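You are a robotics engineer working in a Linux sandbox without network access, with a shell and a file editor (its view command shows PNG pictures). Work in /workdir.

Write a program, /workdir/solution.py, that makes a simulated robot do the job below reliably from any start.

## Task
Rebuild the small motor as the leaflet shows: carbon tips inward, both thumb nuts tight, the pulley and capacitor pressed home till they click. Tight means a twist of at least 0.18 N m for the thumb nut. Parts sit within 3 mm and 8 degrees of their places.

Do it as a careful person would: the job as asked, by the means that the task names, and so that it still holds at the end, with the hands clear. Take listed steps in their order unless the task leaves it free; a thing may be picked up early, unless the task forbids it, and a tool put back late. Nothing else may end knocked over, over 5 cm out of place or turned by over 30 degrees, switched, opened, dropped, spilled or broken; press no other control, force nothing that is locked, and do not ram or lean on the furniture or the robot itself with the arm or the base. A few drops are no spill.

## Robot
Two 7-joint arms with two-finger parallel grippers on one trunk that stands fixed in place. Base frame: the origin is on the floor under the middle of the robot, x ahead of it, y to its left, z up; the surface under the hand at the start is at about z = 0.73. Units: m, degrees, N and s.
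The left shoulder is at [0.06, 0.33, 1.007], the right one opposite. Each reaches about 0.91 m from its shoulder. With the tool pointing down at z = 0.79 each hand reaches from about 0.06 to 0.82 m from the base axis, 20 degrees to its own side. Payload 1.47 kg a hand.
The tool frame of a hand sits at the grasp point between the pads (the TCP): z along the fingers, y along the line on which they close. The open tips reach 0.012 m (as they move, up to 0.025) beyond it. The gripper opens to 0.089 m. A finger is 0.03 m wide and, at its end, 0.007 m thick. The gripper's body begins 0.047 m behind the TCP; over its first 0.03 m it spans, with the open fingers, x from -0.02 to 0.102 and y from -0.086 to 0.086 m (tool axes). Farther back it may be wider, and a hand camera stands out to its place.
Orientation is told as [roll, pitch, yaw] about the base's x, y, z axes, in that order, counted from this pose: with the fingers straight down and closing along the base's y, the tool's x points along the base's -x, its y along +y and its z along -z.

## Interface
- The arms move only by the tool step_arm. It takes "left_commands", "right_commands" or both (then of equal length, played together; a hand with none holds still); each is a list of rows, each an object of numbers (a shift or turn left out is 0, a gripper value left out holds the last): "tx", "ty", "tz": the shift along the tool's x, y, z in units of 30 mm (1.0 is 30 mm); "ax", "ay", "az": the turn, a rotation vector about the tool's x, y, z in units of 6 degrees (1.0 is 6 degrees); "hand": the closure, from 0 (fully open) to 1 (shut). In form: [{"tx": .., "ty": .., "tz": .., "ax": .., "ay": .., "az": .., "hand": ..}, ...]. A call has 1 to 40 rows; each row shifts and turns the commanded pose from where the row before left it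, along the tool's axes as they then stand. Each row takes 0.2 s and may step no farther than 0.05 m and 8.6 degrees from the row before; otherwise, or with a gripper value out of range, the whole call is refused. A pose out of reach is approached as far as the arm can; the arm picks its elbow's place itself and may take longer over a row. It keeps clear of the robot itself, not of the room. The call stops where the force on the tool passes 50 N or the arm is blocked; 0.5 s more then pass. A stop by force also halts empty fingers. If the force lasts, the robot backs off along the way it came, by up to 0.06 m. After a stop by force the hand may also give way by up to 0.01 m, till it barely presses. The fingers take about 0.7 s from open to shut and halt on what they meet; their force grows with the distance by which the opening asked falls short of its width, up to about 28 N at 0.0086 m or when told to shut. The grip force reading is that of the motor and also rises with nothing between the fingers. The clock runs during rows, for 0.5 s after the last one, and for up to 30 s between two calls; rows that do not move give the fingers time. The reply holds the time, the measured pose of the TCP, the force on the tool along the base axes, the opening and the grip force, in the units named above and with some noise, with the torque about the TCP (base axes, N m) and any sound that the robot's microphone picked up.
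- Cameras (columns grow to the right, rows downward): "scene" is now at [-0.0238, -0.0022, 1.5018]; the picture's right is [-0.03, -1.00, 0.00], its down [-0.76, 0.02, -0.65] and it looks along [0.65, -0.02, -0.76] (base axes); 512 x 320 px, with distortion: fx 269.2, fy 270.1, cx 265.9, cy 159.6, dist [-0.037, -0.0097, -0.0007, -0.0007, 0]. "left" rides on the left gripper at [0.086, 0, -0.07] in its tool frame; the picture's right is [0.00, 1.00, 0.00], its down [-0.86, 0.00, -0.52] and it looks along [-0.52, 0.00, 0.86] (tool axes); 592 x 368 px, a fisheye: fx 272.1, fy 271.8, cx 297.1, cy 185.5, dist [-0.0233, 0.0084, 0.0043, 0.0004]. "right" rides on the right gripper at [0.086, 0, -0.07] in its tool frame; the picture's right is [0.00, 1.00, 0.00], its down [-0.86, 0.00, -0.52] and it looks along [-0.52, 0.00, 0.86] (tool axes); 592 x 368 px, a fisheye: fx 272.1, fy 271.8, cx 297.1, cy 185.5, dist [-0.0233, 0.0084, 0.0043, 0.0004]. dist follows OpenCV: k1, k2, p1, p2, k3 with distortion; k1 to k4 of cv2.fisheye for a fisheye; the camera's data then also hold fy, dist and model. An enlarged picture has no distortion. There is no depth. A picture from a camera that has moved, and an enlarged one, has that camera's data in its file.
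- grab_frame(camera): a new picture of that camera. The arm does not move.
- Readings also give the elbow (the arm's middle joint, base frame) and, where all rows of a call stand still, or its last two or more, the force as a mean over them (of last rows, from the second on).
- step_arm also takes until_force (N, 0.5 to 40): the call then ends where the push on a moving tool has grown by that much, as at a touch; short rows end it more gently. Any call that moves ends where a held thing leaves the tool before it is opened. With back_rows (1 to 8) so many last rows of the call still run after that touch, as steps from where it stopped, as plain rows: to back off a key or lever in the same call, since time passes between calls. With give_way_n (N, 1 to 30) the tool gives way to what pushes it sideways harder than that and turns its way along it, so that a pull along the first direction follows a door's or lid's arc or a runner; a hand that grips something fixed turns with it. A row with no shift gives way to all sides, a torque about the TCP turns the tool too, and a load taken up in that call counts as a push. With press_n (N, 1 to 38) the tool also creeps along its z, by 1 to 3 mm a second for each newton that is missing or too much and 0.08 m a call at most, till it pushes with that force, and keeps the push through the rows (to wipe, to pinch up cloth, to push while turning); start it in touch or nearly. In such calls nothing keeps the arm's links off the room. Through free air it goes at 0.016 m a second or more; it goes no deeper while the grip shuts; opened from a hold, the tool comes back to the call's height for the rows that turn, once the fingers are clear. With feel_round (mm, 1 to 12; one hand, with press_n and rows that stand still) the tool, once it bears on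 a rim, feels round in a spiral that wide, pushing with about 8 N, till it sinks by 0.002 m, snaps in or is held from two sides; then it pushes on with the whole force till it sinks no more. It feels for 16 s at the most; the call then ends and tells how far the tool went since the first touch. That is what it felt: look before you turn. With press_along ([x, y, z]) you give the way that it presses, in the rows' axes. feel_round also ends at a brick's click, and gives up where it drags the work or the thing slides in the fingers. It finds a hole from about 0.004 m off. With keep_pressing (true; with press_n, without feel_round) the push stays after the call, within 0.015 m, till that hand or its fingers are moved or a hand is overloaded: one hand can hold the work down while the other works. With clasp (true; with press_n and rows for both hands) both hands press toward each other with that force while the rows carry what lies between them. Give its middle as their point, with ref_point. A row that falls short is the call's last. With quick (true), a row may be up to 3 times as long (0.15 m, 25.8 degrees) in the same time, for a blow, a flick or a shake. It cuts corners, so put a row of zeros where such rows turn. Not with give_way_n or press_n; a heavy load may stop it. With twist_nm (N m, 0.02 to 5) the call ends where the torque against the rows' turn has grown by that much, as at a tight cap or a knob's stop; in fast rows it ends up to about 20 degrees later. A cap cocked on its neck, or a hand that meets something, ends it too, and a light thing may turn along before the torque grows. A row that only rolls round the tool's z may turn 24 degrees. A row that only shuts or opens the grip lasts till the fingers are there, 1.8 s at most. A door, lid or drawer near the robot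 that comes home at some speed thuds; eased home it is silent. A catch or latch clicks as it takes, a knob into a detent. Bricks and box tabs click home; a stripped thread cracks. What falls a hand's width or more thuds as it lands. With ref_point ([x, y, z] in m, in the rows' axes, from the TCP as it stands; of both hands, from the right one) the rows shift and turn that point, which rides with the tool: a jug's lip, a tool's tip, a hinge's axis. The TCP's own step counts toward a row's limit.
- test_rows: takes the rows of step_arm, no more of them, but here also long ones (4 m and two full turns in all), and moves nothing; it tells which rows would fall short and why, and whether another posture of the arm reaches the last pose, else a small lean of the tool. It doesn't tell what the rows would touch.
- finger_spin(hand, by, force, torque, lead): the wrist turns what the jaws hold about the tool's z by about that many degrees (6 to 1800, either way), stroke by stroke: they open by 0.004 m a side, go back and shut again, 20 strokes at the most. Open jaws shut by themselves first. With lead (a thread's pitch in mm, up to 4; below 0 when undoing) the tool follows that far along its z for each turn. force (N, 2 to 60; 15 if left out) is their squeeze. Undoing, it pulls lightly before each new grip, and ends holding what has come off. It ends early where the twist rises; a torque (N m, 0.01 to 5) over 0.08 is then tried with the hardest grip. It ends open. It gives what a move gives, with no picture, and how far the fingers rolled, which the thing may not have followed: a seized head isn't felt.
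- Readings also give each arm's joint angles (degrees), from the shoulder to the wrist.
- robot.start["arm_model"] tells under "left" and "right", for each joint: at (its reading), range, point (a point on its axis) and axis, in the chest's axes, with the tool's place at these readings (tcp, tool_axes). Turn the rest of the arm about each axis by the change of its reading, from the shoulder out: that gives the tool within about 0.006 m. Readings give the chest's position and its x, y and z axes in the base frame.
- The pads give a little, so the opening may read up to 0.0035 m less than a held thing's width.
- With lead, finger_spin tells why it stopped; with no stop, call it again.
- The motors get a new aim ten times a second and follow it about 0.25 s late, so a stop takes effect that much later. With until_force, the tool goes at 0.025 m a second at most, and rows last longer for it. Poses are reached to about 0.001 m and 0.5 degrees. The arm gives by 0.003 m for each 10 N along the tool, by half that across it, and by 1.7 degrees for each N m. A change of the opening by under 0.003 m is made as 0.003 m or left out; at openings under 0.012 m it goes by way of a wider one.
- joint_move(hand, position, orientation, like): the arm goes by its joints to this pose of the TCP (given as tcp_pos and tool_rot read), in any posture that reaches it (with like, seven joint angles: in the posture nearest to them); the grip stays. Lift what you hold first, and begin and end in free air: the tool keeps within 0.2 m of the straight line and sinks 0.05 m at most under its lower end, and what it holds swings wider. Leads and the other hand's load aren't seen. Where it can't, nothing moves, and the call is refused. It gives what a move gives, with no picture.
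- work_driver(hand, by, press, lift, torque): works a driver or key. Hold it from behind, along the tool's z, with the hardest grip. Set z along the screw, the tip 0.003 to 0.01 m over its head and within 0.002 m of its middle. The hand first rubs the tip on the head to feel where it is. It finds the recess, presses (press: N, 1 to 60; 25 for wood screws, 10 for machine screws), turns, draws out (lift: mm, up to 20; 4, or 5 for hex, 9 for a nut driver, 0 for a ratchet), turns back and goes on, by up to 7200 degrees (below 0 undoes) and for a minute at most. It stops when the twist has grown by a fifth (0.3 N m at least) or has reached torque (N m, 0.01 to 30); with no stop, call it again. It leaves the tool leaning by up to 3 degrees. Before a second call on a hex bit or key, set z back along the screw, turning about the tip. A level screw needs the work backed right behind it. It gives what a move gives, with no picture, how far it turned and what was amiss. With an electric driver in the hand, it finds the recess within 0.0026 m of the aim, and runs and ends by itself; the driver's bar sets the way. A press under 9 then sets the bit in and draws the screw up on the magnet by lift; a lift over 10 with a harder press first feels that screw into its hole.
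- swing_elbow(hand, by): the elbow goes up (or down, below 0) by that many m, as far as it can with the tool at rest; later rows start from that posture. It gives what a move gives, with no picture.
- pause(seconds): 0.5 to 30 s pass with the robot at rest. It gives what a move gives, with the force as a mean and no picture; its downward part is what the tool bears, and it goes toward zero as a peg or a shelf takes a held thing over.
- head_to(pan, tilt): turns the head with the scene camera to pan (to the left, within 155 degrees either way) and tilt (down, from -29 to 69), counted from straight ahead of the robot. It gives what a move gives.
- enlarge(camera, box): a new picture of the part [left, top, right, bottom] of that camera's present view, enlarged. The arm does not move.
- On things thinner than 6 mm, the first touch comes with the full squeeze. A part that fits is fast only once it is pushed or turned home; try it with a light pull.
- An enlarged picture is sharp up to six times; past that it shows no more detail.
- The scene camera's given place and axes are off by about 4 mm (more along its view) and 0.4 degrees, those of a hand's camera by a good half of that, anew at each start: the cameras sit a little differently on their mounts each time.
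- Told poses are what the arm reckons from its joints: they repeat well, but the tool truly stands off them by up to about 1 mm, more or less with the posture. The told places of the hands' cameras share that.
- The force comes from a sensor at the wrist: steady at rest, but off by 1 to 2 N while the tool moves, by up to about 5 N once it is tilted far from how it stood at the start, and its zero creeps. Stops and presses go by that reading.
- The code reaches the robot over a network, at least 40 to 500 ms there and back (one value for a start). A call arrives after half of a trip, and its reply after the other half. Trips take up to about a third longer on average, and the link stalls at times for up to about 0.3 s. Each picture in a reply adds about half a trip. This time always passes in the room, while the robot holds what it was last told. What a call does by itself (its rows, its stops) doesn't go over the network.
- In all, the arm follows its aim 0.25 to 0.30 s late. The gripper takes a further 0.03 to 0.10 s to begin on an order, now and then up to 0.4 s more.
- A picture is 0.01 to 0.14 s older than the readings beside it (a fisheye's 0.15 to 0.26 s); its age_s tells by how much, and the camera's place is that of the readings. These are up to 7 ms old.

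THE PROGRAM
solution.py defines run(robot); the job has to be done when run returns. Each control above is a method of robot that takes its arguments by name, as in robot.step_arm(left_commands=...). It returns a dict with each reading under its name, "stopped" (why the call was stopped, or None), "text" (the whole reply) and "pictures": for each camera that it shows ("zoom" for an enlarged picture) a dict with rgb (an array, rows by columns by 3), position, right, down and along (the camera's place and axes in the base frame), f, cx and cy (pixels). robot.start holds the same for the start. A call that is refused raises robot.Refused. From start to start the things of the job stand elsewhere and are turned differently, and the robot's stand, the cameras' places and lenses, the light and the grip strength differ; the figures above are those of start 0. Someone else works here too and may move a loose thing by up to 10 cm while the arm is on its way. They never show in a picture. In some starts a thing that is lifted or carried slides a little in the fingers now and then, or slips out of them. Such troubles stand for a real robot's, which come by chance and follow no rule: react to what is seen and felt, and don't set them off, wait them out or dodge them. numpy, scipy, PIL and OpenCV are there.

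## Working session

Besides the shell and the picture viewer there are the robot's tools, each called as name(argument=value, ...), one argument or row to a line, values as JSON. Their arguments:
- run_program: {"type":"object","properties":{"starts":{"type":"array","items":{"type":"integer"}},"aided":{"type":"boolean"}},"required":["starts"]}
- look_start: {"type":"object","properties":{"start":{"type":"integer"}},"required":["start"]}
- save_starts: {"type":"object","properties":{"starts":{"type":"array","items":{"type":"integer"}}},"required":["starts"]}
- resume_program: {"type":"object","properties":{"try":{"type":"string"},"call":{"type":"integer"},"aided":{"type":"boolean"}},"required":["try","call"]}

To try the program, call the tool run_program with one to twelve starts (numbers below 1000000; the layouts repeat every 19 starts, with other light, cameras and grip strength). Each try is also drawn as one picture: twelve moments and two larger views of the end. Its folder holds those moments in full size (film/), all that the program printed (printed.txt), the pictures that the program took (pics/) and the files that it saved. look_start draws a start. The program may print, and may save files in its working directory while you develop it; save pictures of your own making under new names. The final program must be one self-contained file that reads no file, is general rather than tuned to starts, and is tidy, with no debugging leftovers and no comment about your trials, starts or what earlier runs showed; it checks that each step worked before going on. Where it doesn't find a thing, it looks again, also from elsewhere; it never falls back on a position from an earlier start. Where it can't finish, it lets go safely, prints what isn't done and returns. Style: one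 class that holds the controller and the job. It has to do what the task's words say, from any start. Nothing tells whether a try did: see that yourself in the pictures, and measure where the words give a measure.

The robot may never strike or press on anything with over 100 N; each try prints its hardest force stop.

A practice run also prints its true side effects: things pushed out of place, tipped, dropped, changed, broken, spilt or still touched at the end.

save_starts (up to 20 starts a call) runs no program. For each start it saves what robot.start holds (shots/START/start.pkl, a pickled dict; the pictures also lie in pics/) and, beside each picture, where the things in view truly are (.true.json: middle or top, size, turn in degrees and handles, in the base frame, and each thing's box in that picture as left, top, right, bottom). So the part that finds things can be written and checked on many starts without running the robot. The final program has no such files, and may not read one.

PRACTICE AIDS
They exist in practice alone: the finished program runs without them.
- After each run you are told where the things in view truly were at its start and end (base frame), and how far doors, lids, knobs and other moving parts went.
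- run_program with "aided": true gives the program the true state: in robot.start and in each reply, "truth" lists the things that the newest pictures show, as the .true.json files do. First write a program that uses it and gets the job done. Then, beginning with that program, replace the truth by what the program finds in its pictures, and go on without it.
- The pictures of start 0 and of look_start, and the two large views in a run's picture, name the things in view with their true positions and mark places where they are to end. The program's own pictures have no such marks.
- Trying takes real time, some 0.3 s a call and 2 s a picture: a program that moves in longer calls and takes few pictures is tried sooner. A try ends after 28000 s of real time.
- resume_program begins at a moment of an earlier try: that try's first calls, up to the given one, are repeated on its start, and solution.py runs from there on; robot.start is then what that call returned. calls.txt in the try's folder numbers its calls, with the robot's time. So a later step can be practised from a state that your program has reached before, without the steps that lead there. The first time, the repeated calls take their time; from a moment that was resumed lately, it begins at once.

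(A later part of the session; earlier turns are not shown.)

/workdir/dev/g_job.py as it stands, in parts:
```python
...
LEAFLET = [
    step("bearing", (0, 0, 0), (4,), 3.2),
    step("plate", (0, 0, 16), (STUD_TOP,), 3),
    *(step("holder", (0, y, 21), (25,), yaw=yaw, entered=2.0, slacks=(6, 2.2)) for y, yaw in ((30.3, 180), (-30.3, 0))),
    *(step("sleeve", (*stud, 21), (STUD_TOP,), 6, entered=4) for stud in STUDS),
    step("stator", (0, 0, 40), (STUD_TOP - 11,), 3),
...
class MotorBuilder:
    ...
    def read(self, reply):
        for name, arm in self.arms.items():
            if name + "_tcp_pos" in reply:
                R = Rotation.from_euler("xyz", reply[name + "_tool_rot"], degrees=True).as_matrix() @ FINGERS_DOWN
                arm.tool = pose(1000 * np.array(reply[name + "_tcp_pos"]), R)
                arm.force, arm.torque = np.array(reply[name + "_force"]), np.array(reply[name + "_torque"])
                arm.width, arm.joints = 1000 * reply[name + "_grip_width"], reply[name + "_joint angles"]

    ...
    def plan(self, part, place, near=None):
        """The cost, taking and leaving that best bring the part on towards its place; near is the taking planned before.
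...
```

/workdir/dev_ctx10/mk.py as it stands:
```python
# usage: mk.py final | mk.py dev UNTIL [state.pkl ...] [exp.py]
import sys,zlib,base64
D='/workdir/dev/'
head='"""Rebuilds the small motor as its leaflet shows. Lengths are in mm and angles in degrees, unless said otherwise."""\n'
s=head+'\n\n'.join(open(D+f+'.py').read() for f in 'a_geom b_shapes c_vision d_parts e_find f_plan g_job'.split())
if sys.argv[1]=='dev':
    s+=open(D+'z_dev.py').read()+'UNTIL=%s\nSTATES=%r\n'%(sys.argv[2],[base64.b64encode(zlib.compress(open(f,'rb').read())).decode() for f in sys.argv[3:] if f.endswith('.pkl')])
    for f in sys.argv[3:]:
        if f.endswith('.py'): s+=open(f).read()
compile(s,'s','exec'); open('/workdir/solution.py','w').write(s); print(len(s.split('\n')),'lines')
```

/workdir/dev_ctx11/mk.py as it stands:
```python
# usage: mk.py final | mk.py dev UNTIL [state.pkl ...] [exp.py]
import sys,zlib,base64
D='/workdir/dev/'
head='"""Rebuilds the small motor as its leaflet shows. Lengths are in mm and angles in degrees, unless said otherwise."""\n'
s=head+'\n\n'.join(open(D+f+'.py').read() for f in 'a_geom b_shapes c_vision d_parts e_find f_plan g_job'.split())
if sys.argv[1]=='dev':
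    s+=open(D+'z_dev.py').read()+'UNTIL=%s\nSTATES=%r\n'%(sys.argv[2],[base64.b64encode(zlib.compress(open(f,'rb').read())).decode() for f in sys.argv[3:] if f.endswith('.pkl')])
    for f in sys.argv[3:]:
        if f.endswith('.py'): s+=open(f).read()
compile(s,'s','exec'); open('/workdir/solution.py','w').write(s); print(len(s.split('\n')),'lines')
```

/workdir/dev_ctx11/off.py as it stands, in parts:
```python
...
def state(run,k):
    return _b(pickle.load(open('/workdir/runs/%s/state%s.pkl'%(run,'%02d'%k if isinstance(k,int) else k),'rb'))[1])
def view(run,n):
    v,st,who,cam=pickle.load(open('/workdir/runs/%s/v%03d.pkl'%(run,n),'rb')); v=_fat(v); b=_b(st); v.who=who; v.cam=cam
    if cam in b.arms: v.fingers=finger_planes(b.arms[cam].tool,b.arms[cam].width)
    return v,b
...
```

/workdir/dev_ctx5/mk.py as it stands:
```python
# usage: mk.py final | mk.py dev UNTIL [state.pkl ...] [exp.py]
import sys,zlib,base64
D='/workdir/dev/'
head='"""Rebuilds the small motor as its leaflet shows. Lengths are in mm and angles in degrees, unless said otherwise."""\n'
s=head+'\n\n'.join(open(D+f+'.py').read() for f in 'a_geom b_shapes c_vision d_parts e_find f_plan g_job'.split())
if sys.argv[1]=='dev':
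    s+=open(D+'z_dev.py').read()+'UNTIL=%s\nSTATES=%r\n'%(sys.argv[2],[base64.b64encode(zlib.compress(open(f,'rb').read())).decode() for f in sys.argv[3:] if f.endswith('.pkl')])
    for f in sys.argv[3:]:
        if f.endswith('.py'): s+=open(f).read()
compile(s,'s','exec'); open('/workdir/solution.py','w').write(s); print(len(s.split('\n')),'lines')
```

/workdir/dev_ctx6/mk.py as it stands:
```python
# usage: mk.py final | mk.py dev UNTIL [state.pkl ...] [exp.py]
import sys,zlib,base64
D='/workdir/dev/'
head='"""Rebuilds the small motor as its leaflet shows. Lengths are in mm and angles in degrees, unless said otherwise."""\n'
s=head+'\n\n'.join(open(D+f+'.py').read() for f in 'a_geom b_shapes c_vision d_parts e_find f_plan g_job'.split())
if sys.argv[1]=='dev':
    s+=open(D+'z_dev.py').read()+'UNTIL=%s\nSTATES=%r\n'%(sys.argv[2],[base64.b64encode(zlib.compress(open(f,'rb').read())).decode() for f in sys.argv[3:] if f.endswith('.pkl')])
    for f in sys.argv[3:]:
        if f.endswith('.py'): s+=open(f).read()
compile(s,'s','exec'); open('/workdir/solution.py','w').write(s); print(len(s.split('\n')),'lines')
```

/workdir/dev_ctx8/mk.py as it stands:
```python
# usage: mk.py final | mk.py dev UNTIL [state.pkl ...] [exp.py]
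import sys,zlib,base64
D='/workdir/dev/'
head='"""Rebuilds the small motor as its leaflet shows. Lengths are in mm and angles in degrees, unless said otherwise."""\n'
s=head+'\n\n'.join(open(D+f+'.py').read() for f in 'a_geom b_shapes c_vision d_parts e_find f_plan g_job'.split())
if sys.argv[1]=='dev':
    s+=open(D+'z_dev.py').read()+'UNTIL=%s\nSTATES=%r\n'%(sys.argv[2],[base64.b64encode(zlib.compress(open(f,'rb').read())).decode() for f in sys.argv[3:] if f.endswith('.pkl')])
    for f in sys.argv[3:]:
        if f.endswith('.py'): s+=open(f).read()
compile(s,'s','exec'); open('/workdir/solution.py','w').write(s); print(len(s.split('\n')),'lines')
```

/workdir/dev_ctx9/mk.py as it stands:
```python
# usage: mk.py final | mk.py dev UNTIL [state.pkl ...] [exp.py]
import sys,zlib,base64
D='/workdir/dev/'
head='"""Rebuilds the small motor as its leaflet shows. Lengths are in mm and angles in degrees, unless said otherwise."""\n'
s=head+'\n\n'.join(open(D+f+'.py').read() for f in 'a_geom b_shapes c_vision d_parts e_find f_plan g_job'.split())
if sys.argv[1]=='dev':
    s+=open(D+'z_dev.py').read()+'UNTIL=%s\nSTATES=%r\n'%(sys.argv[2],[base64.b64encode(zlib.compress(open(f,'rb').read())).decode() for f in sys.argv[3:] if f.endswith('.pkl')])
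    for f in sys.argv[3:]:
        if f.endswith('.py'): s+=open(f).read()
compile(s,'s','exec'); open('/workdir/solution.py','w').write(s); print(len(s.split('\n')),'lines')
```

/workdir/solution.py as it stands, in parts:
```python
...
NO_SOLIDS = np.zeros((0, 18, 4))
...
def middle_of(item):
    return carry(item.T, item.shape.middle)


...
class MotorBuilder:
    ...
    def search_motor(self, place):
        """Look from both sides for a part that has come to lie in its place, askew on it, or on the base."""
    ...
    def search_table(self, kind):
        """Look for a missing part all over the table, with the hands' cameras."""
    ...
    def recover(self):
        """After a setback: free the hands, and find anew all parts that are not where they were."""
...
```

```bash
cd /workdir; cat > /tmp/t5.py <<'EOF'
exec(open('/workdir/dev/off.py').read())
def L(*a): pass
for run in sorted(os.listdir('/workdir/runs')):
    if run<'024' or not os.path.exists('/workdir/runs/%s/state18.pkl'%run): continue
    out=[]
    for k in (17,18):
        if not os.path.exists('/workdir/runs/%s/state%d.pkl'%(run,k)): continue
        b=state(run,k); pl=LEAFLET[k]; ps=[p for p in b.loose if p.kind==pl.kind]
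        if not ps: continue
        for sl in (pl.slacks,(2.2,)):
            q=SimpleNamespace(**{**vars(pl),'slacks':sl})
            c,t,l=b.plan(ps[0],q)
            out.append('%s %.1f %s'%(pl.kind[:3],c,'-' if l is None else 'op%.0f lean%.0f'%(l.opening,np.degrees(np.arcsin(l.tool[2,0])))))
    print(run,' | '.join(out),flush=True)
EOF
timeout 570 python /tmp/t5.py
```

```text
024_start84 cap 20.0 - | cap 20.0 - | pul 8.3 op40 lean75 | pul 8.3 op34 lean75
024_start85 cap 2.9 op36 lean-30 | cap 2.9 op28 lean-30 | pul 0.5 op40 lean15 | pul 0.5 op34 lean15
025_start80 cap 20.0 - | cap 20.0 - | pul 0.8 op40 lean15 | pul 0.8 op34 lean15
025_start82 cap 4.8 op36 lean75 | cap 4.8 op28 lean75 | pul 2.5 op40 lean60 | pul 2.5 op34 lean60
025_start86 cap 2.6 op36 lean-30 | cap 2.5 op28 lean-30 | pul 0.6 op40 lean15 | pul 0.6 op34 lean15
026_start81 cap 20.0 - | cap 20.0 - | pul 1.5 op40 lean30 | pul 1.5 op34 lean30
027_start87 cap 4.3 op36 lean75 | cap 4.3 op28 lean75 | pul 1.2 op40 lean-15 | pul 1.2 op34 lean-15
027_start88 cap 20.0 - | cap 20.0 - | pul 0.7 op40 lean15 | pul 0.7 op34 lean15
027_start89 cap 4.3 op36 lean75 | cap 4.3 op28 lean75 | pul 2.0 op40 lean-30 | pul 2.0 op34 lean-30
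027_start92 cap 6.9 op36 lean75 | cap 6.9 op28 lean75 | pul 1.4 op40 lean-0 | pul 1.4 op34 lean-0
028_start93 cap 2.8 op36 lean-30 | cap 2.7 op28 lean-30 | pul 7.4 op40 lean75 | pul 7.4 op34 lean75
032_start1003 cap 20.0 - | cap 20.0 - | pul 1.0 op40 lean15 | pul 1.0 op34 lean15
032_start1009 cap 2.6 op36 lean-30 | cap 2.5 op28 lean-30 | pul 1.6 op40 lean-15 | pul 1.6 op34 lean-15
032_start1021 cap 20.0 - | cap 20.0 - | pul 1.1 op40 lean15 | pul 1.1 op34 lean15
034_start1007 cap 4.7 op36 lean75 | cap 4.7 op28 lean75 | pul 2.8 op40 lean75 | pul 2.8 op34 lean75
034_start1010 cap 2.6 op36 lean-30 | cap 2.6 op28 lean-30 | pul 4.5 op40 lean-75 | pul 4.5 op34 lean-75
034_start1025 cap 20.0 - | cap 20.0 - | pul 1.2 op40 lean30 | pul 1.2 op34 lean30
034_start90 cap 10.4 op36 lean75 | cap 12.1 op28 lean75 | pul 1.0 op40 lean15 | pul 1.0 op34 lean15
035_start1011 cap 20.0 - | cap 20.0 - | pul 0.8 op40 lean15 | pul 0.8 op34 lean15
035_start1012 cap 20.0 - | cap 20.0 - | pul 1.4 op40 lean30 | pul 1.4 op34 lean30
035_start1036 cap 2.6 op36 lean-30 | cap 2.5 op28 lean-30 | pul 0.7 op40 lean15 | pul 0.7 op34 lean15
035_start1037 cap 5.0 op36 lean75 | cap 5.0 op28 lean75 | pul 1.1 op40 lean-15 | pul 1.1 op34 lean-15
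035_start1039 cap 4.3 op36 lean75 | cap 4.3 op28 lean75 | pul 4.6 op40 lean75 | pul 4.6 op34 lean75
035_start1044 cap 20.0 - | cap 20.0 - | pul 1.2 op40 lean30 | pul 1.2 op34 lean30
035_start1055 cap 2.6 op36 lean-30 | cap 2.5 op28 lean-30 | pul 0.6 op40 lean15 | pul 0.6 op34 lean15
```

```bash
cd /workdir; python dev/mk.py final; python -m pyflakes solution.py 2>&1 | head; cat > /tmp/t6.py <<'EOF'
exec(open('/workdir/dev/off.py').read())
run='035_start1001'
b=state(run,'10_270'); b.head.fingers=b.head.blockers=NO_SOLIDS
def V(n):
    v,_=view(run,n)
    if not hasattr(v,'fingers'): v.fingers=NO_SOLIDS
    v.blockers=v.fingers; return v
b.travel=lambda *a,**k: print('travel')
b.survey=lambda: [V(n) for n in range(272,278)]
b.look=lambda *a: V(270)
b.register=lambda *a: V(283)
b.recover()
print([(p.kind,round(p.score,2)) for p in b.loose])
b.loose=[p for p in b.loose if p.kind!='fan']
b.search_motor(LEAFLET[10]); print('motor',[(p.kind,round(p.score,2)) for p in b.loose if p.kind=='fan'])
b.loose=[p for p in b.loose if p.kind!='fan']
b.search_table('fan'); print('table',[(p.kind,round(p.score,2),middle_of(p)) for p in b.loose if p.kind=='fan'])
EOF
timeout 500 python /tmp/t6.py 2>&1 | cut -c1-200 | grep -v "^    fit" | tail -40
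```

```text
2213 lines
python3.13: No module named pyflakes
==== STEP 10 fan call 0 recover
Traceback (most recent call last):
  File "/tmp/t6.py", line 12, in <module>
    b.recover()
    ~~~~~~~~~^^
  File "z_dev", line 108, in g
_pickle.PicklingError: Can't pickle <function <lambda> at 0x7f0b601bf2e0>: attribute lookup <lambda> on __main__ failed
```

```bash
cd /workdir; sed -i 's/^b.travel=lambda/MotorBuilder.travel=lambda/; s/^b.survey=lambda:/MotorBuilder.survey=lambda s:/; s/^b.look=/MotorBuilder.look=/; s/^b.register=/MotorBuilder.register=/' /tmp/t6.py; timeout 500 python /tmp/t6.py 2>&1 | cut -c1-200 | grep -v "^    fit" | tail -40
```

```text
==== STEP 10 fan call 0 recover
PARTS 37s washer 0.97 [ 543 -285  748] up1.0; washer 0.67 [ 466 -292  740] up1.0; fan 0.61 [ 681 -385  749] up1.0;
travel
    note fan sc0.96 [ 680.  -384.1  748.4] z[0. 0. 1.] 
[('bearing', 1.06), ('nut', 1.04), ('nut', 1.0), ('washer', 0.97), ('capacitor', 0.96), ('bracket', 0.94), ('pulley', 0.84), ('washer', 0.67), ('fan', np.float64(0.96))]
travel
    SITS False 1 
    locate sc0.50 sup0.24
PARTS 2s fan 0.89 [603 -54 861] up-0.0;
travel
    locate sc0.00 sup0.00
    locate sc0.00 sup0.00
!!!! SETBACK the fan is not where it was
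[0] the fan is not where it was
PARTS 8s
travel
    SITS False 1 
    locate sc0.50 sup0.24
PARTS 9s
PARTS 8s
motor []
travel
PARTS 9s fan 0.67 [ 680 -384  748] up1.0;
travel
    note fan sc0.96 [ 680.  -384.1  748.4] z[-0. -0.  1.] 
table [('fan', np.float64(0.96), array([ 679.99443721, -384.06436481,  748.38169908]))]
```

```bash
cd /workdir; python dev/mk.py dev 19; rm -rf dev_ctx12; cp -r dev dev_ctx12; df -h /workdir | tail -1; du -sh runs
```

```text
2357 lines
/dev/vda        252G   18G   64G  22% /
16G	runs
```

run_program(
  starts=[1001,200,201,202,203,204,205,206,207,208,209,210],
  aided=false,
)

```text
start 1001: the program ran to its end; ended at 1330 s after 460 calls; force stops 0; side effects: none; picture: runs/036_start1001/film.png
truly, at the start (base frame, m): ball bearing middle [0.635, 0.187, 0.743], turned -177.0 degrees; ball bearing middle [0.52, -0.22, 0.746], turned -90.0 degrees; brush plate middle [0.54, 0.27, 0.751], turned -90.0 degrees; brush holder middle [0.473, 0.064, 0.738], turned 124.0 degrees; brush holder middle [0.459, 0.245, 0.747], turned 12.0 degrees; spacer sleeve middle [0.595, 0.086, 0.754], turned 6.0 degrees; spacer sleeve middle [0.46, 0.144, 0.754], turned -43.0 degrees; spacer sleeve middle [0.602, -0.235, 0.754], turned -176.0 degrees; spacer sleeve middle [0.527, -0.161, 0.736], turned -8.0 degrees; small stator middle [0.722, 0.248, 0.762], turned 103.0 degrees; wound rotor middle [0.692, -0.454, 0.8], turned -7.0 degrees; cooling fan middle [0.68, -0.385, 0.748], turned -90.0 degrees; bearing bracket middle [0.61, -0.316, 0.753], turned 96.0 degrees; washer middle [0.543, -0.285, 0.748], turned -90.0 degrees; washer middle [0.543, -0.335, 0.748], turned -90.0 degrees; thumb nut middle [0.478, -0.321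, 0.747], turned 108.0 degrees
truly, at the end (base frame, m): ball bearing middle [0.605, -0.05, 0.748], turned 147.0 degrees; ball bearing middle [0.605, -0.05, 0.861], turned -74.0 degrees; brush plate middle [0.605, -0.05, 0.764], turned -89.0 degrees; brush holder middle [0.578, -0.051, 0.773], turned 91.0 degrees; brush holder middle [0.632, -0.05, 0.773], turned -90.0 degrees; spacer sleeve middle [0.605, -0.09, 0.78], turned 8.0 degrees; spacer sleeve middle [0.604, -0.01, 0.78], turned -84.0 degrees; spacer sleeve middle [0.605, -0.01, 0.834], turned -111.0 degrees; spacer sleeve middle [0.605, -0.089, 0.834], turned 23.0 degrees; small stator middle [0.605, -0.05, 0.807], turned 90.0 degrees; wound rotor middle [0.605, -0.05, 0.815], turned 42.0 degrees; cooling fan middle [0.605, -0.05, 0.839], turned -30.0 degrees; bearing bracket middle [0.605, -0.05, 0.855], turned -90.0 degrees; washer middle [0.605, -0.01, 0.858], turned 69.0 degrees; washer middle [0.605, -0.09, 0.858], turned 69.0 degrees; thumb nut middle [0.605, -0.09, 0.867], turned 123.0 degrees
[230] joint_move was refused: it found no way there; nothing moved
[303] the washer is not where it was
[313] the washer is not where it was
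[321] the washer is not where it was
built 19 t 1329.6 calls 460 cpu 254

start 200: the program ran to its end; ended at 1289 s after 428 calls; force stops 0; side effects: none; picture: runs/036_start200/film.png
truly, at the start (base frame, m): ball bearing middle [0.407, 0.254, 0.734], turned 28.0 degrees; ball bearing middle [0.423, -0.034, 0.743], turned 147.0 degrees; brush plate middle [0.485, 0.495, 0.751], turned -90.0 degrees; brush holder middle [0.387, 0.45, 0.742], turned -123.0 degrees; brush holder middle [0.41, 0.403, 0.747], turned 162.0 degrees; spacer sleeve middle [0.553, 0.537, 0.754], turned -165.0 degrees; spacer sleeve middle [0.53, 0.415, 0.754], turned 2.0 degrees; spacer sleeve middle [0.513, -0.026, 0.754], turned 83.0 degrees; spacer sleeve middle [0.412, 0.036, 0.745], turned 26.0 degrees; small stator middle [0.665, 0.535, 0.762], turned -10.0 degrees; wound rotor middle [0.657, -0.073, 0.809], turned -90.0 degrees; cooling fan middle [0.614, -0.211, 0.748], turned -93.0 degrees; bearing bracket middle [0.536, -0.171, 0.753], turned -93.0 degrees; washer middle [0.483, -0.103, 0.748], turned -93.0 degrees; washer middle [0.48, -0.153, 0.748], turned -93.0 degrees; thumb nut middle [0.437, -0.1, 0.747], turned -93.0 degrees
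truly, at the end (base frame, m): ball bearing middle [0.555, 0.15, 0.748], turned -74.0 degrees; ball bearing middle [0.555, 0.15, 0.861], turned 111.0 degrees; brush plate middle [0.555, 0.15, 0.764], turned -90.0 degrees; brush holder middle [0.582, 0.15, 0.773], turned -90.0 degrees; brush holder middle [0.528, 0.15, 0.773], turned 90.0 degrees; spacer sleeve middle [0.555, 0.11, 0.834], turned 125.0 degrees; spacer sleeve middle [0.555, 0.19, 0.834], turned -75.0 degrees; spacer sleeve middle [0.555, 0.19, 0.78], turned 96.0 degrees; spacer sleeve middle [0.555, 0.11, 0.78], turned -2.0 degrees; small stator middle [0.555, 0.15, 0.807], turned -90.0 degrees; wound rotor middle [0.555, 0.15, 0.815], turned -61.0 degrees; cooling fan middle [0.555, 0.151, 0.839], turned -32.0 degrees; bearing bracket middle [0.555, 0.15, 0.855], turned -90.0 degrees; washer middle [0.555, 0.19, 0.858], turned -94.0 degrees; washer middle [0.555, 0.11, 0.858], turned -92.0 degrees; thumb nut middle [0.555, 0.19, 0.867], turned -145.0 degrees
built 19 t 1288.5 calls 428 cpu 215

start 201: the program ran to its end; ended at 1133 s after 487 calls; force stops 0; side effects: none; picture: runs/036_start201/film.png
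truly, at the start (base frame, m): ball bearing middle [0.399, 0.301, 0.741], turned -146.0 degrees; ball bearing middle [0.47, -0.17, 0.746], turned -90.0 degrees; brush plate middle [0.49, 0.32, 0.751], turned -90.0 degrees; brush holder middle [0.491, 0.174, 0.747], turned -114.0 degrees; brush holder middle [0.461, 0.108, 0.738], turned 128.0 degrees; spacer sleeve middle [0.446, 0.241, 0.754], turned -150.0 degrees; spacer sleeve middle [0.376, 0.239, 0.745], turned -134.0 degrees; spacer sleeve middle [0.499, -0.346, 0.754], turned 99.0 degrees; spacer sleeve middle [0.484, -0.112, 0.745], turned -106.0 degrees; small stator middle [0.626, 0.285, 0.762], turned -60.0 degrees; wound rotor middle [0.704, -0.19, 0.8], turned 14.0 degrees; cooling fan middle [0.63, -0.335, 0.748], turned -90.0 degrees; bearing bracket middle [0.514, -0.26, 0.755], turned -90.0 degrees; washer middle [0.492, -0.235, 0.748], turned -92.0 degrees; washer middle [0.493, -0.285, 0.748], turned -90.0 degrees; thumb nut middle [0.516, -0.157, 0.747], turned -16.0 degrees
truly, at the end (base frame, m): ball bearing middle [0.555, 0.0, 0.864], turned -103.0 degrees; ball bearing middle [0.555, 0.0, 0.748], turned -45.0 degrees; brush plate middle [0.555, 0.0, 0.764], turned -90.0 degrees; brush holder middle [0.582, 0.0, 0.773], turned -90.0 degrees; brush holder middle [0.528, 0.0, 0.773], turned 90.0 degrees; spacer sleeve middle [0.555, -0.04, 0.78], turned 149.0 degrees; spacer sleeve middle [0.555, -0.04, 0.834], turned 121.0 degrees; spacer sleeve middle [0.555, 0.04, 0.834], turned -159.0 degrees; spacer sleeve middle [0.555, 0.04, 0.78], turned -100.0 degrees; small stator middle [0.555, 0.0, 0.807], turned -90.0 degrees; wound rotor middle [0.555, 0.0, 0.816], turned 28.0 degrees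; cooling fan middle [0.555, 0.0, 0.84], turned -30.0 degrees; bearing bracket middle [0.555, 0.0, 0.855], turned 90.0 degrees; washer middle [0.555, -0.04, 0.858], turned -101.0 degrees; washer middle [0.555, 0.04, 0.858], turned 68.0 degrees; thumb nut middle [0.516, -0.157, 0.747], turned -16.0 degrees
[307] the washer is not where it was
[355] no way shows to take the bearing
[368] the bearing does not lie as it did
[379] the bearing does not lie as it did
[394] the bearing does not lie as it did
[405] the bearing does not lie as it did
[427] the fingers did not close on the bearing
[441] the bearing does not lie as it did
[452] the bearing does not lie as it did
[472] the fingers did not close on the bearing
[486] the bearing does not lie as it did
Not done, because the bearing does not lie as it did. Still to fit: bearing, nut, nut, capacitor, pulley.
built 14 t 1132.6 calls 487 cpu 338

start 202: the program ran to its end; ended at 1386 s after 453 calls; force stops 0; side effects: none; picture: runs/036_start202/film.png
truly, at the start (base frame, m): ball bearing middle [0.559, 0.204, 0.734], turned -19.0 degrees; ball bearing middle [0.522, -0.073, 0.743], turned -19.0 degrees; brush plate middle [0.567, 0.423, 0.751], turned -89.0 degrees; brush holder middle [0.667, 0.363, 0.747], turned 43.0 degrees; brush holder middle [0.487, 0.238, 0.747], turned -12.0 degrees; spacer sleeve middle [0.488, 0.362, 0.754], turned -56.0 degrees; spacer sleeve middle [0.604, 0.211, 0.745], turned -70.0 degrees; spacer sleeve middle [0.555, -0.178, 0.754], turned 178.0 degrees; spacer sleeve middle [0.699, -0.081, 0.754], turned 65.0 degrees; small stator middle [0.711, 0.465, 0.762], turned 95.0 degrees; wound rotor middle [0.767, -0.303, 0.8], turned 10.0 degrees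; cooling fan middle [0.73, -0.235, 0.748], turned -90.0 degrees; bearing bracket middle [0.643, -0.161, 0.752], turned -102.0 degrees; washer middle [0.593, -0.135, 0.748], turned -90.0 degrees; washer middle [0.593, -0.185, 0.748], turned -90.0 degrees; thumb nut middle [0.547, -0.135, 0.747], turned -90.0 degrees
truly, at the end (base frame, m): ball bearing middle [0.655, 0.1, 0.748], turned -66.0 degrees; ball bearing middle [0.655, 0.1, 0.861], turned 5.0 degrees; brush plate middle [0.655, 0.099, 0.764], turned -90.0 degrees; brush holder middle [0.628, 0.1, 0.773], turned 90.0 degrees; brush holder middle [0.682, 0.099, 0.773], turned -90.0 degrees; spacer sleeve middle [0.655, 0.14, 0.834], turned -117.0 degrees; spacer sleeve middle [0.654, 0.06, 0.78], turned -84.0 degrees; spacer sleeve middle [0.654, 0.14, 0.78], turned -156.0 degrees; spacer sleeve middle [0.655, 0.06, 0.834], turned 125.0 degrees; small stator middle [0.655, 0.1, 0.807], turned -90.0 degrees; wound rotor middle [0.655, 0.1, 0.815], turned 41.0 degrees; cooling fan middle [0.655, 0.1, 0.839], turned -46.0 degrees; bearing bracket middle [0.655, 0.099, 0.855], turned -90.0 degrees; washer middle [0.655, 0.14, 0.858], turned -88.0 degrees; washer middle [0.655, 0.06, 0.858], turned -80.0 degrees; thumb nut middle [0.655, 0.14, 0.867], turned -128.0 degrees
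[42] the fingers did not close on the bearing
built 19 t 1385.8 calls 453 cpu 218

start 203: the program ran to its end; ended at 1311 s after 460 calls; force stops 0; side effects: none; picture: runs/036_start203/film.png
truly, at the start (base frame, m): ball bearing middle [0.635, 0.187, 0.743], turned -177.0 degrees; ball bearing middle [0.52, -0.22, 0.746], turned -90.0 degrees; brush plate middle [0.54, 0.27, 0.751], turned -90.0 degrees; brush holder middle [0.473, 0.064, 0.738], turned 124.0 degrees; brush holder middle [0.459, 0.245, 0.747], turned 12.0 degrees; spacer sleeve middle [0.595, 0.086, 0.754], turned 6.0 degrees; spacer sleeve middle [0.46, 0.144, 0.754], turned -43.0 degrees; spacer sleeve middle [0.602, -0.235, 0.754], turned -176.0 degrees; spacer sleeve middle [0.527, -0.161, 0.736], turned -8.0 degrees; small stator middle [0.722, 0.248, 0.762], turned 103.0 degrees; wound rotor middle [0.692, -0.454, 0.8], turned -7.0 degrees; cooling fan middle [0.68, -0.385, 0.748], turned -90.0 degrees; bearing bracket middle [0.61, -0.316, 0.753], turned 96.0 degrees; washer middle [0.543, -0.285, 0.748], turned -90.0 degrees; washer middle [0.543, -0.335, 0.748], turned -90.0 degrees; thumb nut middle [0.478, -0.321, 0.747], turned 108.0 degrees
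truly, at the end (base frame, m): ball bearing middle [0.604, -0.05, 0.748], turned 127.0 degrees; ball bearing middle [0.605, -0.05, 0.861], turned -78.0 degrees; brush plate middle [0.604, -0.051, 0.764], turned -90.0 degrees; brush holder middle [0.577, -0.051, 0.773], turned 90.0 degrees; brush holder middle [0.631, -0.05, 0.773], turned -90.0 degrees; spacer sleeve middle [0.604, -0.01, 0.78], turned 5.0 degrees; spacer sleeve middle [0.605, -0.09, 0.78], turned -70.0 degrees; spacer sleeve middle [0.605, -0.01, 0.834], turned -117.0 degrees; spacer sleeve middle [0.604, -0.091, 0.834], turned 142.0 degrees; small stator middle [0.605, -0.05, 0.807], turned 90.0 degrees; wound rotor middle [0.605, -0.05, 0.815], turned 39.0 degrees; cooling fan middle [0.605, -0.05, 0.839], turned -15.0 degrees; bearing bracket middle [0.605, -0.05, 0.855], turned -90.0 degrees; washer middle [0.604, -0.09, 0.858], turned 67.0 degrees; washer middle [0.605, -0.01, 0.858], turned 69.0 degrees; thumb nut middle [0.605, -0.09, 0.867], turned 126.0 degrees
[44] the left hand was stopped: stopped in row 5 (left hand): the held thing left the tool; the commanded pose is now the measured one
[83] joint_move was refused: it found no way there; nothing moved
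[84] joint_move was refused: it found no way there; nothing moved
built 19 t 1311.1 calls 460 cpu 219

start 204: the program ran to its end; ended at 1466 s after 500 calls; force stops 0; side effects: none; picture: runs/036_start204/film.png
truly, at the start (base frame, m): ball bearing middle [0.698, 0.216, 0.743], turned 180.0 degrees; ball bearing middle [0.607, -0.176, 0.743], turned -29.0 degrees; brush plate middle [0.587, 0.307, 0.751], turned -90.0 degrees; brush holder middle [0.652, 0.399, 0.738], turned 91.0 degrees; brush holder middle [0.521, 0.21, 0.747], turned 75.0 degrees; spacer sleeve middle [0.504, 0.17, 0.754], turned 146.0 degrees; spacer sleeve middle [0.67, 0.119, 0.754], turned 54.0 degrees; spacer sleeve middle [0.511, -0.2, 0.754], turned -157.0 degrees; spacer sleeve middle [0.562, -0.408, 0.745], turned -163.0 degrees; small stator middle [0.753, 0.428, 0.753], turned -95.0 degrees; wound rotor middle [0.813, -0.271, 0.8], turned 177.0 degrees; cooling fan middle [0.728, -0.332, 0.748], turned -90.0 degrees; bearing bracket middle [0.648, -0.298, 0.753], turned -90.0 degrees; washer middle [0.591, -0.233, 0.748], turned -90.0 degrees; washer middle [0.591, -0.283, 0.748], turned -90.0 degrees; thumb nut middle [0.523, -0.161, 0.747], turned 11.0 degrees
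truly, at the end (base frame, m): ball bearing middle [0.655, 0.0, 0.861], turned 120.0 degrees; ball bearing middle [0.655, 0.0, 0.748], turned -45.0 degrees; brush plate middle [0.654, 0.0, 0.764], turned -90.0 degrees; brush holder middle [0.627, 0.0, 0.773], turned 90.0 degrees; brush holder middle [0.681, 0.0, 0.773], turned -91.0 degrees; spacer sleeve middle [0.654, 0.04, 0.78], turned 118.0 degrees; spacer sleeve middle [0.655, -0.04, 0.78], turned 54.0 degrees; spacer sleeve middle [0.655, 0.04, 0.834], turned -98.0 degrees; spacer sleeve middle [0.655, -0.04, 0.834], turned 167.0 degrees; small stator middle [0.655, 0.0, 0.807], turned 90.0 degrees; wound rotor middle [0.655, 0.0, 0.815], turned -153.0 degrees; cooling fan middle [0.655, 0.0, 0.839], turned -14.0 degrees; bearing bracket middle [0.655, -0.001, 0.855], turned -90.0 degrees; washer middle [0.655, -0.04, 0.858], turned -134.0 degrees; washer middle [0.655, 0.04, 0.858], turned 20.0 degrees; thumb nut middle [0.655, 0.04, 0.867], turned -19.0 degrees
[372] the left hand was stopped: stopped in row 7 (left hand): the held thing left the tool; the commanded pose is now the measured one
built 19 t 1466.0 calls 500 cpu 233

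start 205: the program ran to its end; ended at 1515 s after 510 calls; force stops 0; side effects: none; picture: runs/036_start205/film.png
truly, at the start (base frame, m): ball bearing middle [0.418, 0.158, 0.743], turned -161.0 degrees; ball bearing middle [0.45, -0.247, 0.743], turned 95.0 degrees; brush plate middle [0.49, 0.27, 0.751], turned -90.0 degrees; brush holder middle [0.483, 0.053, 0.738], turned -76.0 degrees; brush holder middle [0.436, 0.05, 0.738], turned 3.0 degrees; spacer sleeve middle [0.557, 0.053, 0.745], turned 51.0 degrees; spacer sleeve middle [0.39, 0.223, 0.745], turned 174.0 degrees; spacer sleeve middle [0.443, -0.204, 0.754], turned 123.0 degrees; spacer sleeve middle [0.598, -0.269, 0.754], turned 117.0 degrees; small stator middle [0.763, 0.271, 0.753], turned 151.0 degrees; wound rotor middle [0.671, -0.26, 0.809], turned -66.0 degrees; cooling fan middle [0.629, -0.379, 0.748], turned -94.0 degrees; bearing bracket middle [0.552, -0.338, 0.753], turned -94.0 degrees; washer middle [0.5, -0.269, 0.748], turned -94.0 degrees; washer middle [0.496, -0.319, 0.748], turned -94.0 degrees; thumb nut middle [0.414, -0.376, 0.747], turned -150.0 degrees
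truly, at the end (base frame, m): ball bearing middle [0.555, -0.049, 0.748], turned 128.0 degrees; ball bearing middle [0.555, -0.049, 0.861], turned 74.0 degrees; brush plate middle [0.555, -0.049, 0.764], turned -90.0 degrees; brush holder middle [0.528, -0.05, 0.773], turned 90.0 degrees; brush holder middle [0.583, -0.049, 0.773], turned -90.0 degrees; spacer sleeve middle [0.555, -0.01, 0.834], turned 96.0 degrees; spacer sleeve middle [0.555, -0.09, 0.834], turned -83.0 degrees; spacer sleeve middle [0.556, -0.009, 0.78], turned 173.0 degrees; spacer sleeve middle [0.555, -0.089, 0.78], turned 156.0 degrees; small stator middle [0.555, -0.049, 0.807], turned 90.0 degrees; wound rotor middle [0.555, -0.049, 0.815], turned -36.0 degrees; cooling fan middle [0.555, -0.049, 0.839], turned -30.0 degrees; bearing bracket middle [0.555, -0.049, 0.855], turned -90.0 degrees; washer middle [0.555, -0.009, 0.858], turned 68.0 degrees; washer middle [0.555, -0.09, 0.858], turned 85.0 degrees; thumb nut middle [0.555, -0.01, 0.867], turned -137.0 degrees
[44] the left hand was stopped: stopped in row 3 (left hand): the held thing left the tool; the commanded pose is now the measured one
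[126] the holder does not lie as it did
[282] the left hand was stopped: stopped in row 19 (left hand): the held thing left the tool; the commanded pose is now the measured one
built 19 t 1514.5 calls 510 cpu 265

start 206: the program ran to its end; ended at 1339 s after 455 calls; force stops 0; side effects: none; picture: runs/036_start206/film.png
truly, at the start (base frame, m): ball bearing middle [0.387, 0.258, 0.734], turned 4.0 degrees; ball bearing middle [0.574, -0.105, 0.743], turned -179.0 degrees; brush plate middle [0.49, 0.37, 0.751], turned -90.0 degrees; brush holder middle [0.567, 0.425, 0.747], turned -171.0 degrees; brush holder middle [0.41, 0.395, 0.747], turned -161.0 degrees; spacer sleeve middle [0.559, 0.348, 0.754], turned 91.0 degrees; spacer sleeve middle [0.495, 0.466, 0.736], turned 178.0 degrees; spacer sleeve middle [0.419, -0.23, 0.754], turned 153.0 degrees; spacer sleeve middle [0.385, -0.303, 0.745], turned 161.0 degrees; small stator middle [0.633, 0.417, 0.762], turned -97.0 degrees; wound rotor middle [0.685, -0.118, 0.809], turned -72.0 degrees; cooling fan middle [0.636, -0.289, 0.748], turned -90.0 degrees; bearing bracket middle [0.532, -0.267, 0.754], turned -72.0 degrees; washer middle [0.499, -0.189, 0.748], turned -90.0 degrees; washer middle [0.5, -0.239, 0.75], turned -90.0 degrees; thumb nut middle [0.428, -0.118, 0.747], turned 53.0 degrees
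truly, at the end (base frame, m): ball bearing middle [0.555, 0.05, 0.861], turned -8.0 degrees; ball bearing middle [0.554, 0.05, 0.748], turned 170.0 degrees; brush plate middle [0.554, 0.05, 0.764], turned -91.0 degrees; brush holder middle [0.581, 0.05, 0.773], turned -91.0 degrees; brush holder middle [0.527, 0.051, 0.773], turned 90.0 degrees; spacer sleeve middle [0.555, 0.09, 0.78], turned 98.0 degrees; spacer sleeve middle [0.555, 0.009, 0.834], turned 110.0 degrees; spacer sleeve middle [0.555, 0.089, 0.834], turned -130.0 degrees; spacer sleeve middle [0.554, 0.01, 0.78], turned 97.0 degrees; small stator middle [0.555, 0.05, 0.807], turned 90.0 degrees; wound rotor middle [0.554, 0.05, 0.816], turned -44.0 degrees; cooling fan middle [0.555, 0.05, 0.84], turned -31.0 degrees; bearing bracket middle [0.554, 0.05, 0.855], turned 90.0 degrees; washer middle [0.555, 0.09, 0.858], turned 155.0 degrees; washer middle [0.555, 0.01, 0.858], turned 51.0 degrees; thumb nut middle [0.555, 0.09, 0.867], turned 8.0 degrees
[234] joint_move was refused: it found no way there; nothing moved
[316] the washer is not where it was
built 19 t 1338.6 calls 455 cpu 219

start 207: the program ran to its end; ended at 1376 s after 486 calls; force stops 0; side effects: none; picture: runs/036_start207/film.png
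truly, at the start (base frame, m): ball bearing middle [0.406, 0.288, 0.743], turned 29.0 degrees; ball bearing middle [0.552, -0.092, 0.743], turned -98.0 degrees; brush plate middle [0.461, 0.444, 0.751], turned -89.0 degrees; brush holder middle [0.386, 0.437, 0.747], turned -34.0 degrees; brush holder middle [0.563, 0.284, 0.747], turned -116.0 degrees; spacer sleeve middle [0.576, 0.213, 0.745], turned 159.0 degrees; spacer sleeve middle [0.532, 0.447, 0.754], turned -129.0 degrees; spacer sleeve middle [0.507, -0.112, 0.754], turned 83.0 degrees; spacer sleeve middle [0.449, -0.303, 0.754], turned 167.0 degrees; small stator middle [0.641, 0.47, 0.762], turned -148.0 degrees; wound rotor middle [0.639, -0.102, 0.809], turned 47.0 degrees; cooling fan middle [0.644, -0.263, 0.748], turned -86.0 degrees; bearing bracket middle [0.557, -0.208, 0.753], turned 87.0 degrees; washer middle [0.499, -0.175, 0.748], turned -86.0 degrees; washer middle [0.503, -0.224, 0.748], turned -86.0 degrees; thumb nut middle [0.449, -0.16, 0.747], turned -115.0 degrees
truly, at the end (base frame, m): ball bearing middle [0.555, 0.1, 0.861], turned -45.0 degrees; ball bearing middle [0.555, 0.1, 0.748], turned -115.0 degrees; brush plate middle [0.554, 0.1, 0.764], turned -90.0 degrees; brush holder middle [0.582, 0.1, 0.773], turned -90.0 degrees; brush holder middle [0.527, 0.1, 0.773], turned 90.0 degrees; spacer sleeve middle [0.555, 0.059, 0.78], turned -149.0 degrees; spacer sleeve middle [0.555, 0.141, 0.834], turned 126.0 degrees; spacer sleeve middle [0.555, 0.14, 0.78], turned 94.0 degrees; spacer sleeve middle [0.554, 0.06, 0.834], turned -125.0 degrees; small stator middle [0.555, 0.1, 0.807], turned 90.0 degrees; wound rotor middle [0.555, 0.1, 0.815], turned 77.0 degrees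; cooling fan middle [0.555, 0.1, 0.839], turned -14.0 degrees; bearing bracket middle [0.555, 0.1, 0.855], turned 90.0 degrees; washer middle [0.555, 0.14, 0.858], turned -66.0 degrees; washer middle [0.554, 0.06, 0.858], turned 69.0 degrees; thumb nut middle [0.555, 0.14, 0.867], turned -153.0 degrees
[363] the bearing does not lie as it did
built 19 t 1376.4 calls 486 cpu 218

start 208: the program ran to its end; ended at 1412 s after 469 calls; force stops 0; side effects: none; picture: runs/036_start208/film.png
truly, at the start (base frame, m): ball bearing middle [0.726, 0.388, 0.743], turned -13.0 degrees; ball bearing middle [0.582, -0.043, 0.743], turned 148.0 degrees; brush plate middle [0.64, 0.47, 0.751], turned -90.0 degrees; brush holder middle [0.63, 0.254, 0.738], turned -154.0 degrees; brush holder middle [0.749, 0.491, 0.747], turned 28.0 degrees; spacer sleeve middle [0.676, 0.263, 0.745], turned 69.0 degrees; spacer sleeve middle [0.582, 0.358, 0.754], turned -46.0 degrees; spacer sleeve middle [0.676, -0.036, 0.754], turned -81.0 degrees; spacer sleeve middle [0.673, 0.026, 0.736], turned -173.0 degrees; small stator middle [0.848, 0.504, 0.759], turned -171.0 degrees; wound rotor middle [0.761, -0.025, 0.809], turned 76.0 degrees; cooling fan middle [0.795, -0.184, 0.748], turned -81.0 degrees; bearing bracket middle [0.695, -0.141, 0.751], turned -102.0 degrees; washer middle [0.644, -0.107, 0.748], turned -81.0 degrees; washer middle [0.652, -0.156, 0.748], turned -81.0 degrees; thumb nut middle [0.599, -0.114, 0.747], turned -81.0 degrees
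truly, at the end (base frame, m): ball bearing middle [0.705, 0.15, 0.748], turned -27.0 degrees; ball bearing middle [0.705, 0.15, 0.861], turned 159.0 degrees; brush plate middle [0.705, 0.15, 0.764], turned -90.0 degrees; brush holder middle [0.732, 0.15, 0.773], turned -90.0 degrees; brush holder middle [0.678, 0.15, 0.773], turned 90.0 degrees; spacer sleeve middle [0.706, 0.19, 0.834], turned -37.0 degrees; spacer sleeve middle [0.705, 0.189, 0.78], turned -59.0 degrees; spacer sleeve middle [0.705, 0.109, 0.78], turned -75.0 degrees; spacer sleeve middle [0.705, 0.11, 0.834], turned -37.0 degrees; small stator middle [0.705, 0.15, 0.807], turned 90.0 degrees; wound rotor middle [0.705, 0.15, 0.815], turned 89.0 degrees; cooling fan middle [0.705, 0.15, 0.839], turned -33.0 degrees; bearing bracket middle [0.705, 0.15, 0.855], turned -90.0 degrees; washer middle [0.705, 0.19, 0.858], turned -68.0 degrees; washer middle [0.705, 0.11, 0.858], turned -60.0 degrees; thumb nut middle [0.705, 0.19, 0.867], turned -126.0 degrees
built 19 t 1412.1 calls 469 cpu 197

start 209: the program ran to its end; ended at 1366 s after 449 calls; force stops 0; side effects: none; picture: runs/036_start209/film.png
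truly, at the start (base frame, m): ball bearing middle [0.518, 0.109, 0.734], turned -177.0 degrees; ball bearing middle [0.519, -0.193, 0.745], turned -19.0 degrees; brush plate middle [0.54, 0.32, 0.751], turned -90.0 degrees; brush holder middle [0.453, 0.243, 0.747], turned -115.0 degrees; brush holder middle [0.617, 0.294, 0.747], turned -164.0 degrees; spacer sleeve middle [0.653, 0.414, 0.736], turned 0.0 degrees; spacer sleeve middle [0.469, 0.279, 0.754], turned 172.0 degrees; spacer sleeve middle [0.475, -0.157, 0.754], turned -131.0 degrees; spacer sleeve middle [0.561, -0.147, 0.754], turned -105.0 degrees; small stator middle [0.721, 0.29, 0.762], turned -169.0 degrees; wound rotor middle [0.739, -0.289, 0.8], turned -25.0 degrees; cooling fan middle [0.664, -0.344, 0.748], turned -91.0 degrees; bearing bracket middle [0.563, -0.304, 0.753], turned 91.0 degrees; washer middle [0.529, -0.241, 0.748], turned -91.0 degrees; washer middle [0.528, -0.291, 0.748], turned -91.0 degrees; thumb nut middle [0.469, -0.231, 0.747], turned 105.0 degrees
truly, at the end (base frame, m): ball bearing middle [0.605, 0.0, 0.861], turned 119.0 degrees; ball bearing middle [0.605, 0.0, 0.748], turned 38.0 degrees; brush plate middle [0.605, 0.0, 0.764], turned -90.0 degrees; brush holder middle [0.632, -0.001, 0.773], turned -90.0 degrees; brush holder middle [0.579, -0.001, 0.773], turned 90.0 degrees; spacer sleeve middle [0.604, -0.04, 0.834], turned -142.0 degrees; spacer sleeve middle [0.605, -0.04, 0.78], turned 90.0 degrees; spacer sleeve middle [0.605, 0.039, 0.78], turned -88.0 degrees; spacer sleeve middle [0.605, 0.04, 0.834], turned -89.0 degrees; small stator middle [0.605, 0.0, 0.807], turned 90.0 degrees; wound rotor middle [0.605, 0.0, 0.815], turned 4.0 degrees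; cooling fan middle [0.605, 0.0, 0.839], turned -31.0 degrees; bearing bracket middle [0.604, 0.0, 0.855], turned 90.0 degrees; washer middle [0.605, -0.04, 0.858], turned 71.0 degrees; washer middle [0.605, 0.04, 0.858], turned 68.0 degrees; thumb nut middle [0.605, 0.04, 0.867], turned 101.0 degrees
[344] the right hand was stopped: stopped in row 4 (right hand): the held thing left the tool; the commanded pose is now the measured one
built 19 t 1365.8 calls 449 cpu 218

start 210: the program ran to its end; ended at 1404 s after 443 calls; force stops 0; side effects: none; picture: runs/036_start210/film.png
truly, at the start (base frame, m): ball bearing middle [0.649, 0.08, 0.743], turned -96.0 degrees; ball bearing middle [0.518, -0.387, 0.743], turned 140.0 degrees; brush plate middle [0.59, 0.27, 0.751], turned -90.0 degrees; brush holder middle [0.515, 0.263, 0.747], turned -117.0 degrees; brush holder middle [0.56, 0.157, 0.747], turned 176.0 degrees; spacer sleeve middle [0.488, 0.19, 0.745], turned 33.0 degrees; spacer sleeve middle [0.692, 0.065, 0.745], turned 28.0 degrees; spacer sleeve middle [0.679, -0.209, 0.754], turned -170.0 degrees; spacer sleeve middle [0.532, -0.19, 0.754], turned 80.0 degrees; small stator middle [0.753, 0.333, 0.762], turned 150.0 degrees; wound rotor middle [0.722, -0.474, 0.8], turned 94.0 degrees; cooling fan middle [0.73, -0.385, 0.748], turned -90.0 degrees; bearing bracket middle [0.629, -0.302, 0.755], turned 154.0 degrees; washer middle [0.593, -0.335, 0.748], turned -90.0 degrees; thumb nut middle [0.517, -0.232, 0.747], turned 0.0 degrees; thumb nut middle [0.547, -0.335, 0.747], turned -90.0 degrees
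truly, at the end (base frame, m): ball bearing middle [0.655, -0.051, 0.748], turned -67.0 degrees; ball bearing middle [0.655, -0.051, 0.861], turned 175.0 degrees; brush plate middle [0.654, -0.05, 0.764], turned -90.0 degrees; brush holder middle [0.627, -0.05, 0.773], turned 90.0 degrees; brush holder middle [0.681, -0.05, 0.773], turned -91.0 degrees; spacer sleeve middle [0.654, -0.01, 0.834], turned -17.0 degrees; spacer sleeve middle [0.654, -0.09, 0.834], turned 131.0 degrees; spacer sleeve middle [0.655, -0.09, 0.78], turned -152.0 degrees; spacer sleeve middle [0.654, -0.01, 0.78], turned 107.0 degrees; small stator middle [0.654, -0.05, 0.807], turned 90.0 degrees; wound rotor middle [0.655, -0.051, 0.815], turned 141.0 degrees; cooling fan middle [0.655, -0.051, 0.839], turned -1.0 degrees; bearing bracket middle [0.655, -0.05, 0.855], turned -90.0 degrees; washer middle [0.654, -0.09, 0.858], turned 67.0 degrees; washer middle [0.655, -0.01, 0.858], turned 17.0 degrees; thumb nut middle [0.655, -0.01, 0.867], turned -15.0 degrees
[308] the washer is not where it was
built 19 t 1403.9 calls 443 cpu 171
```

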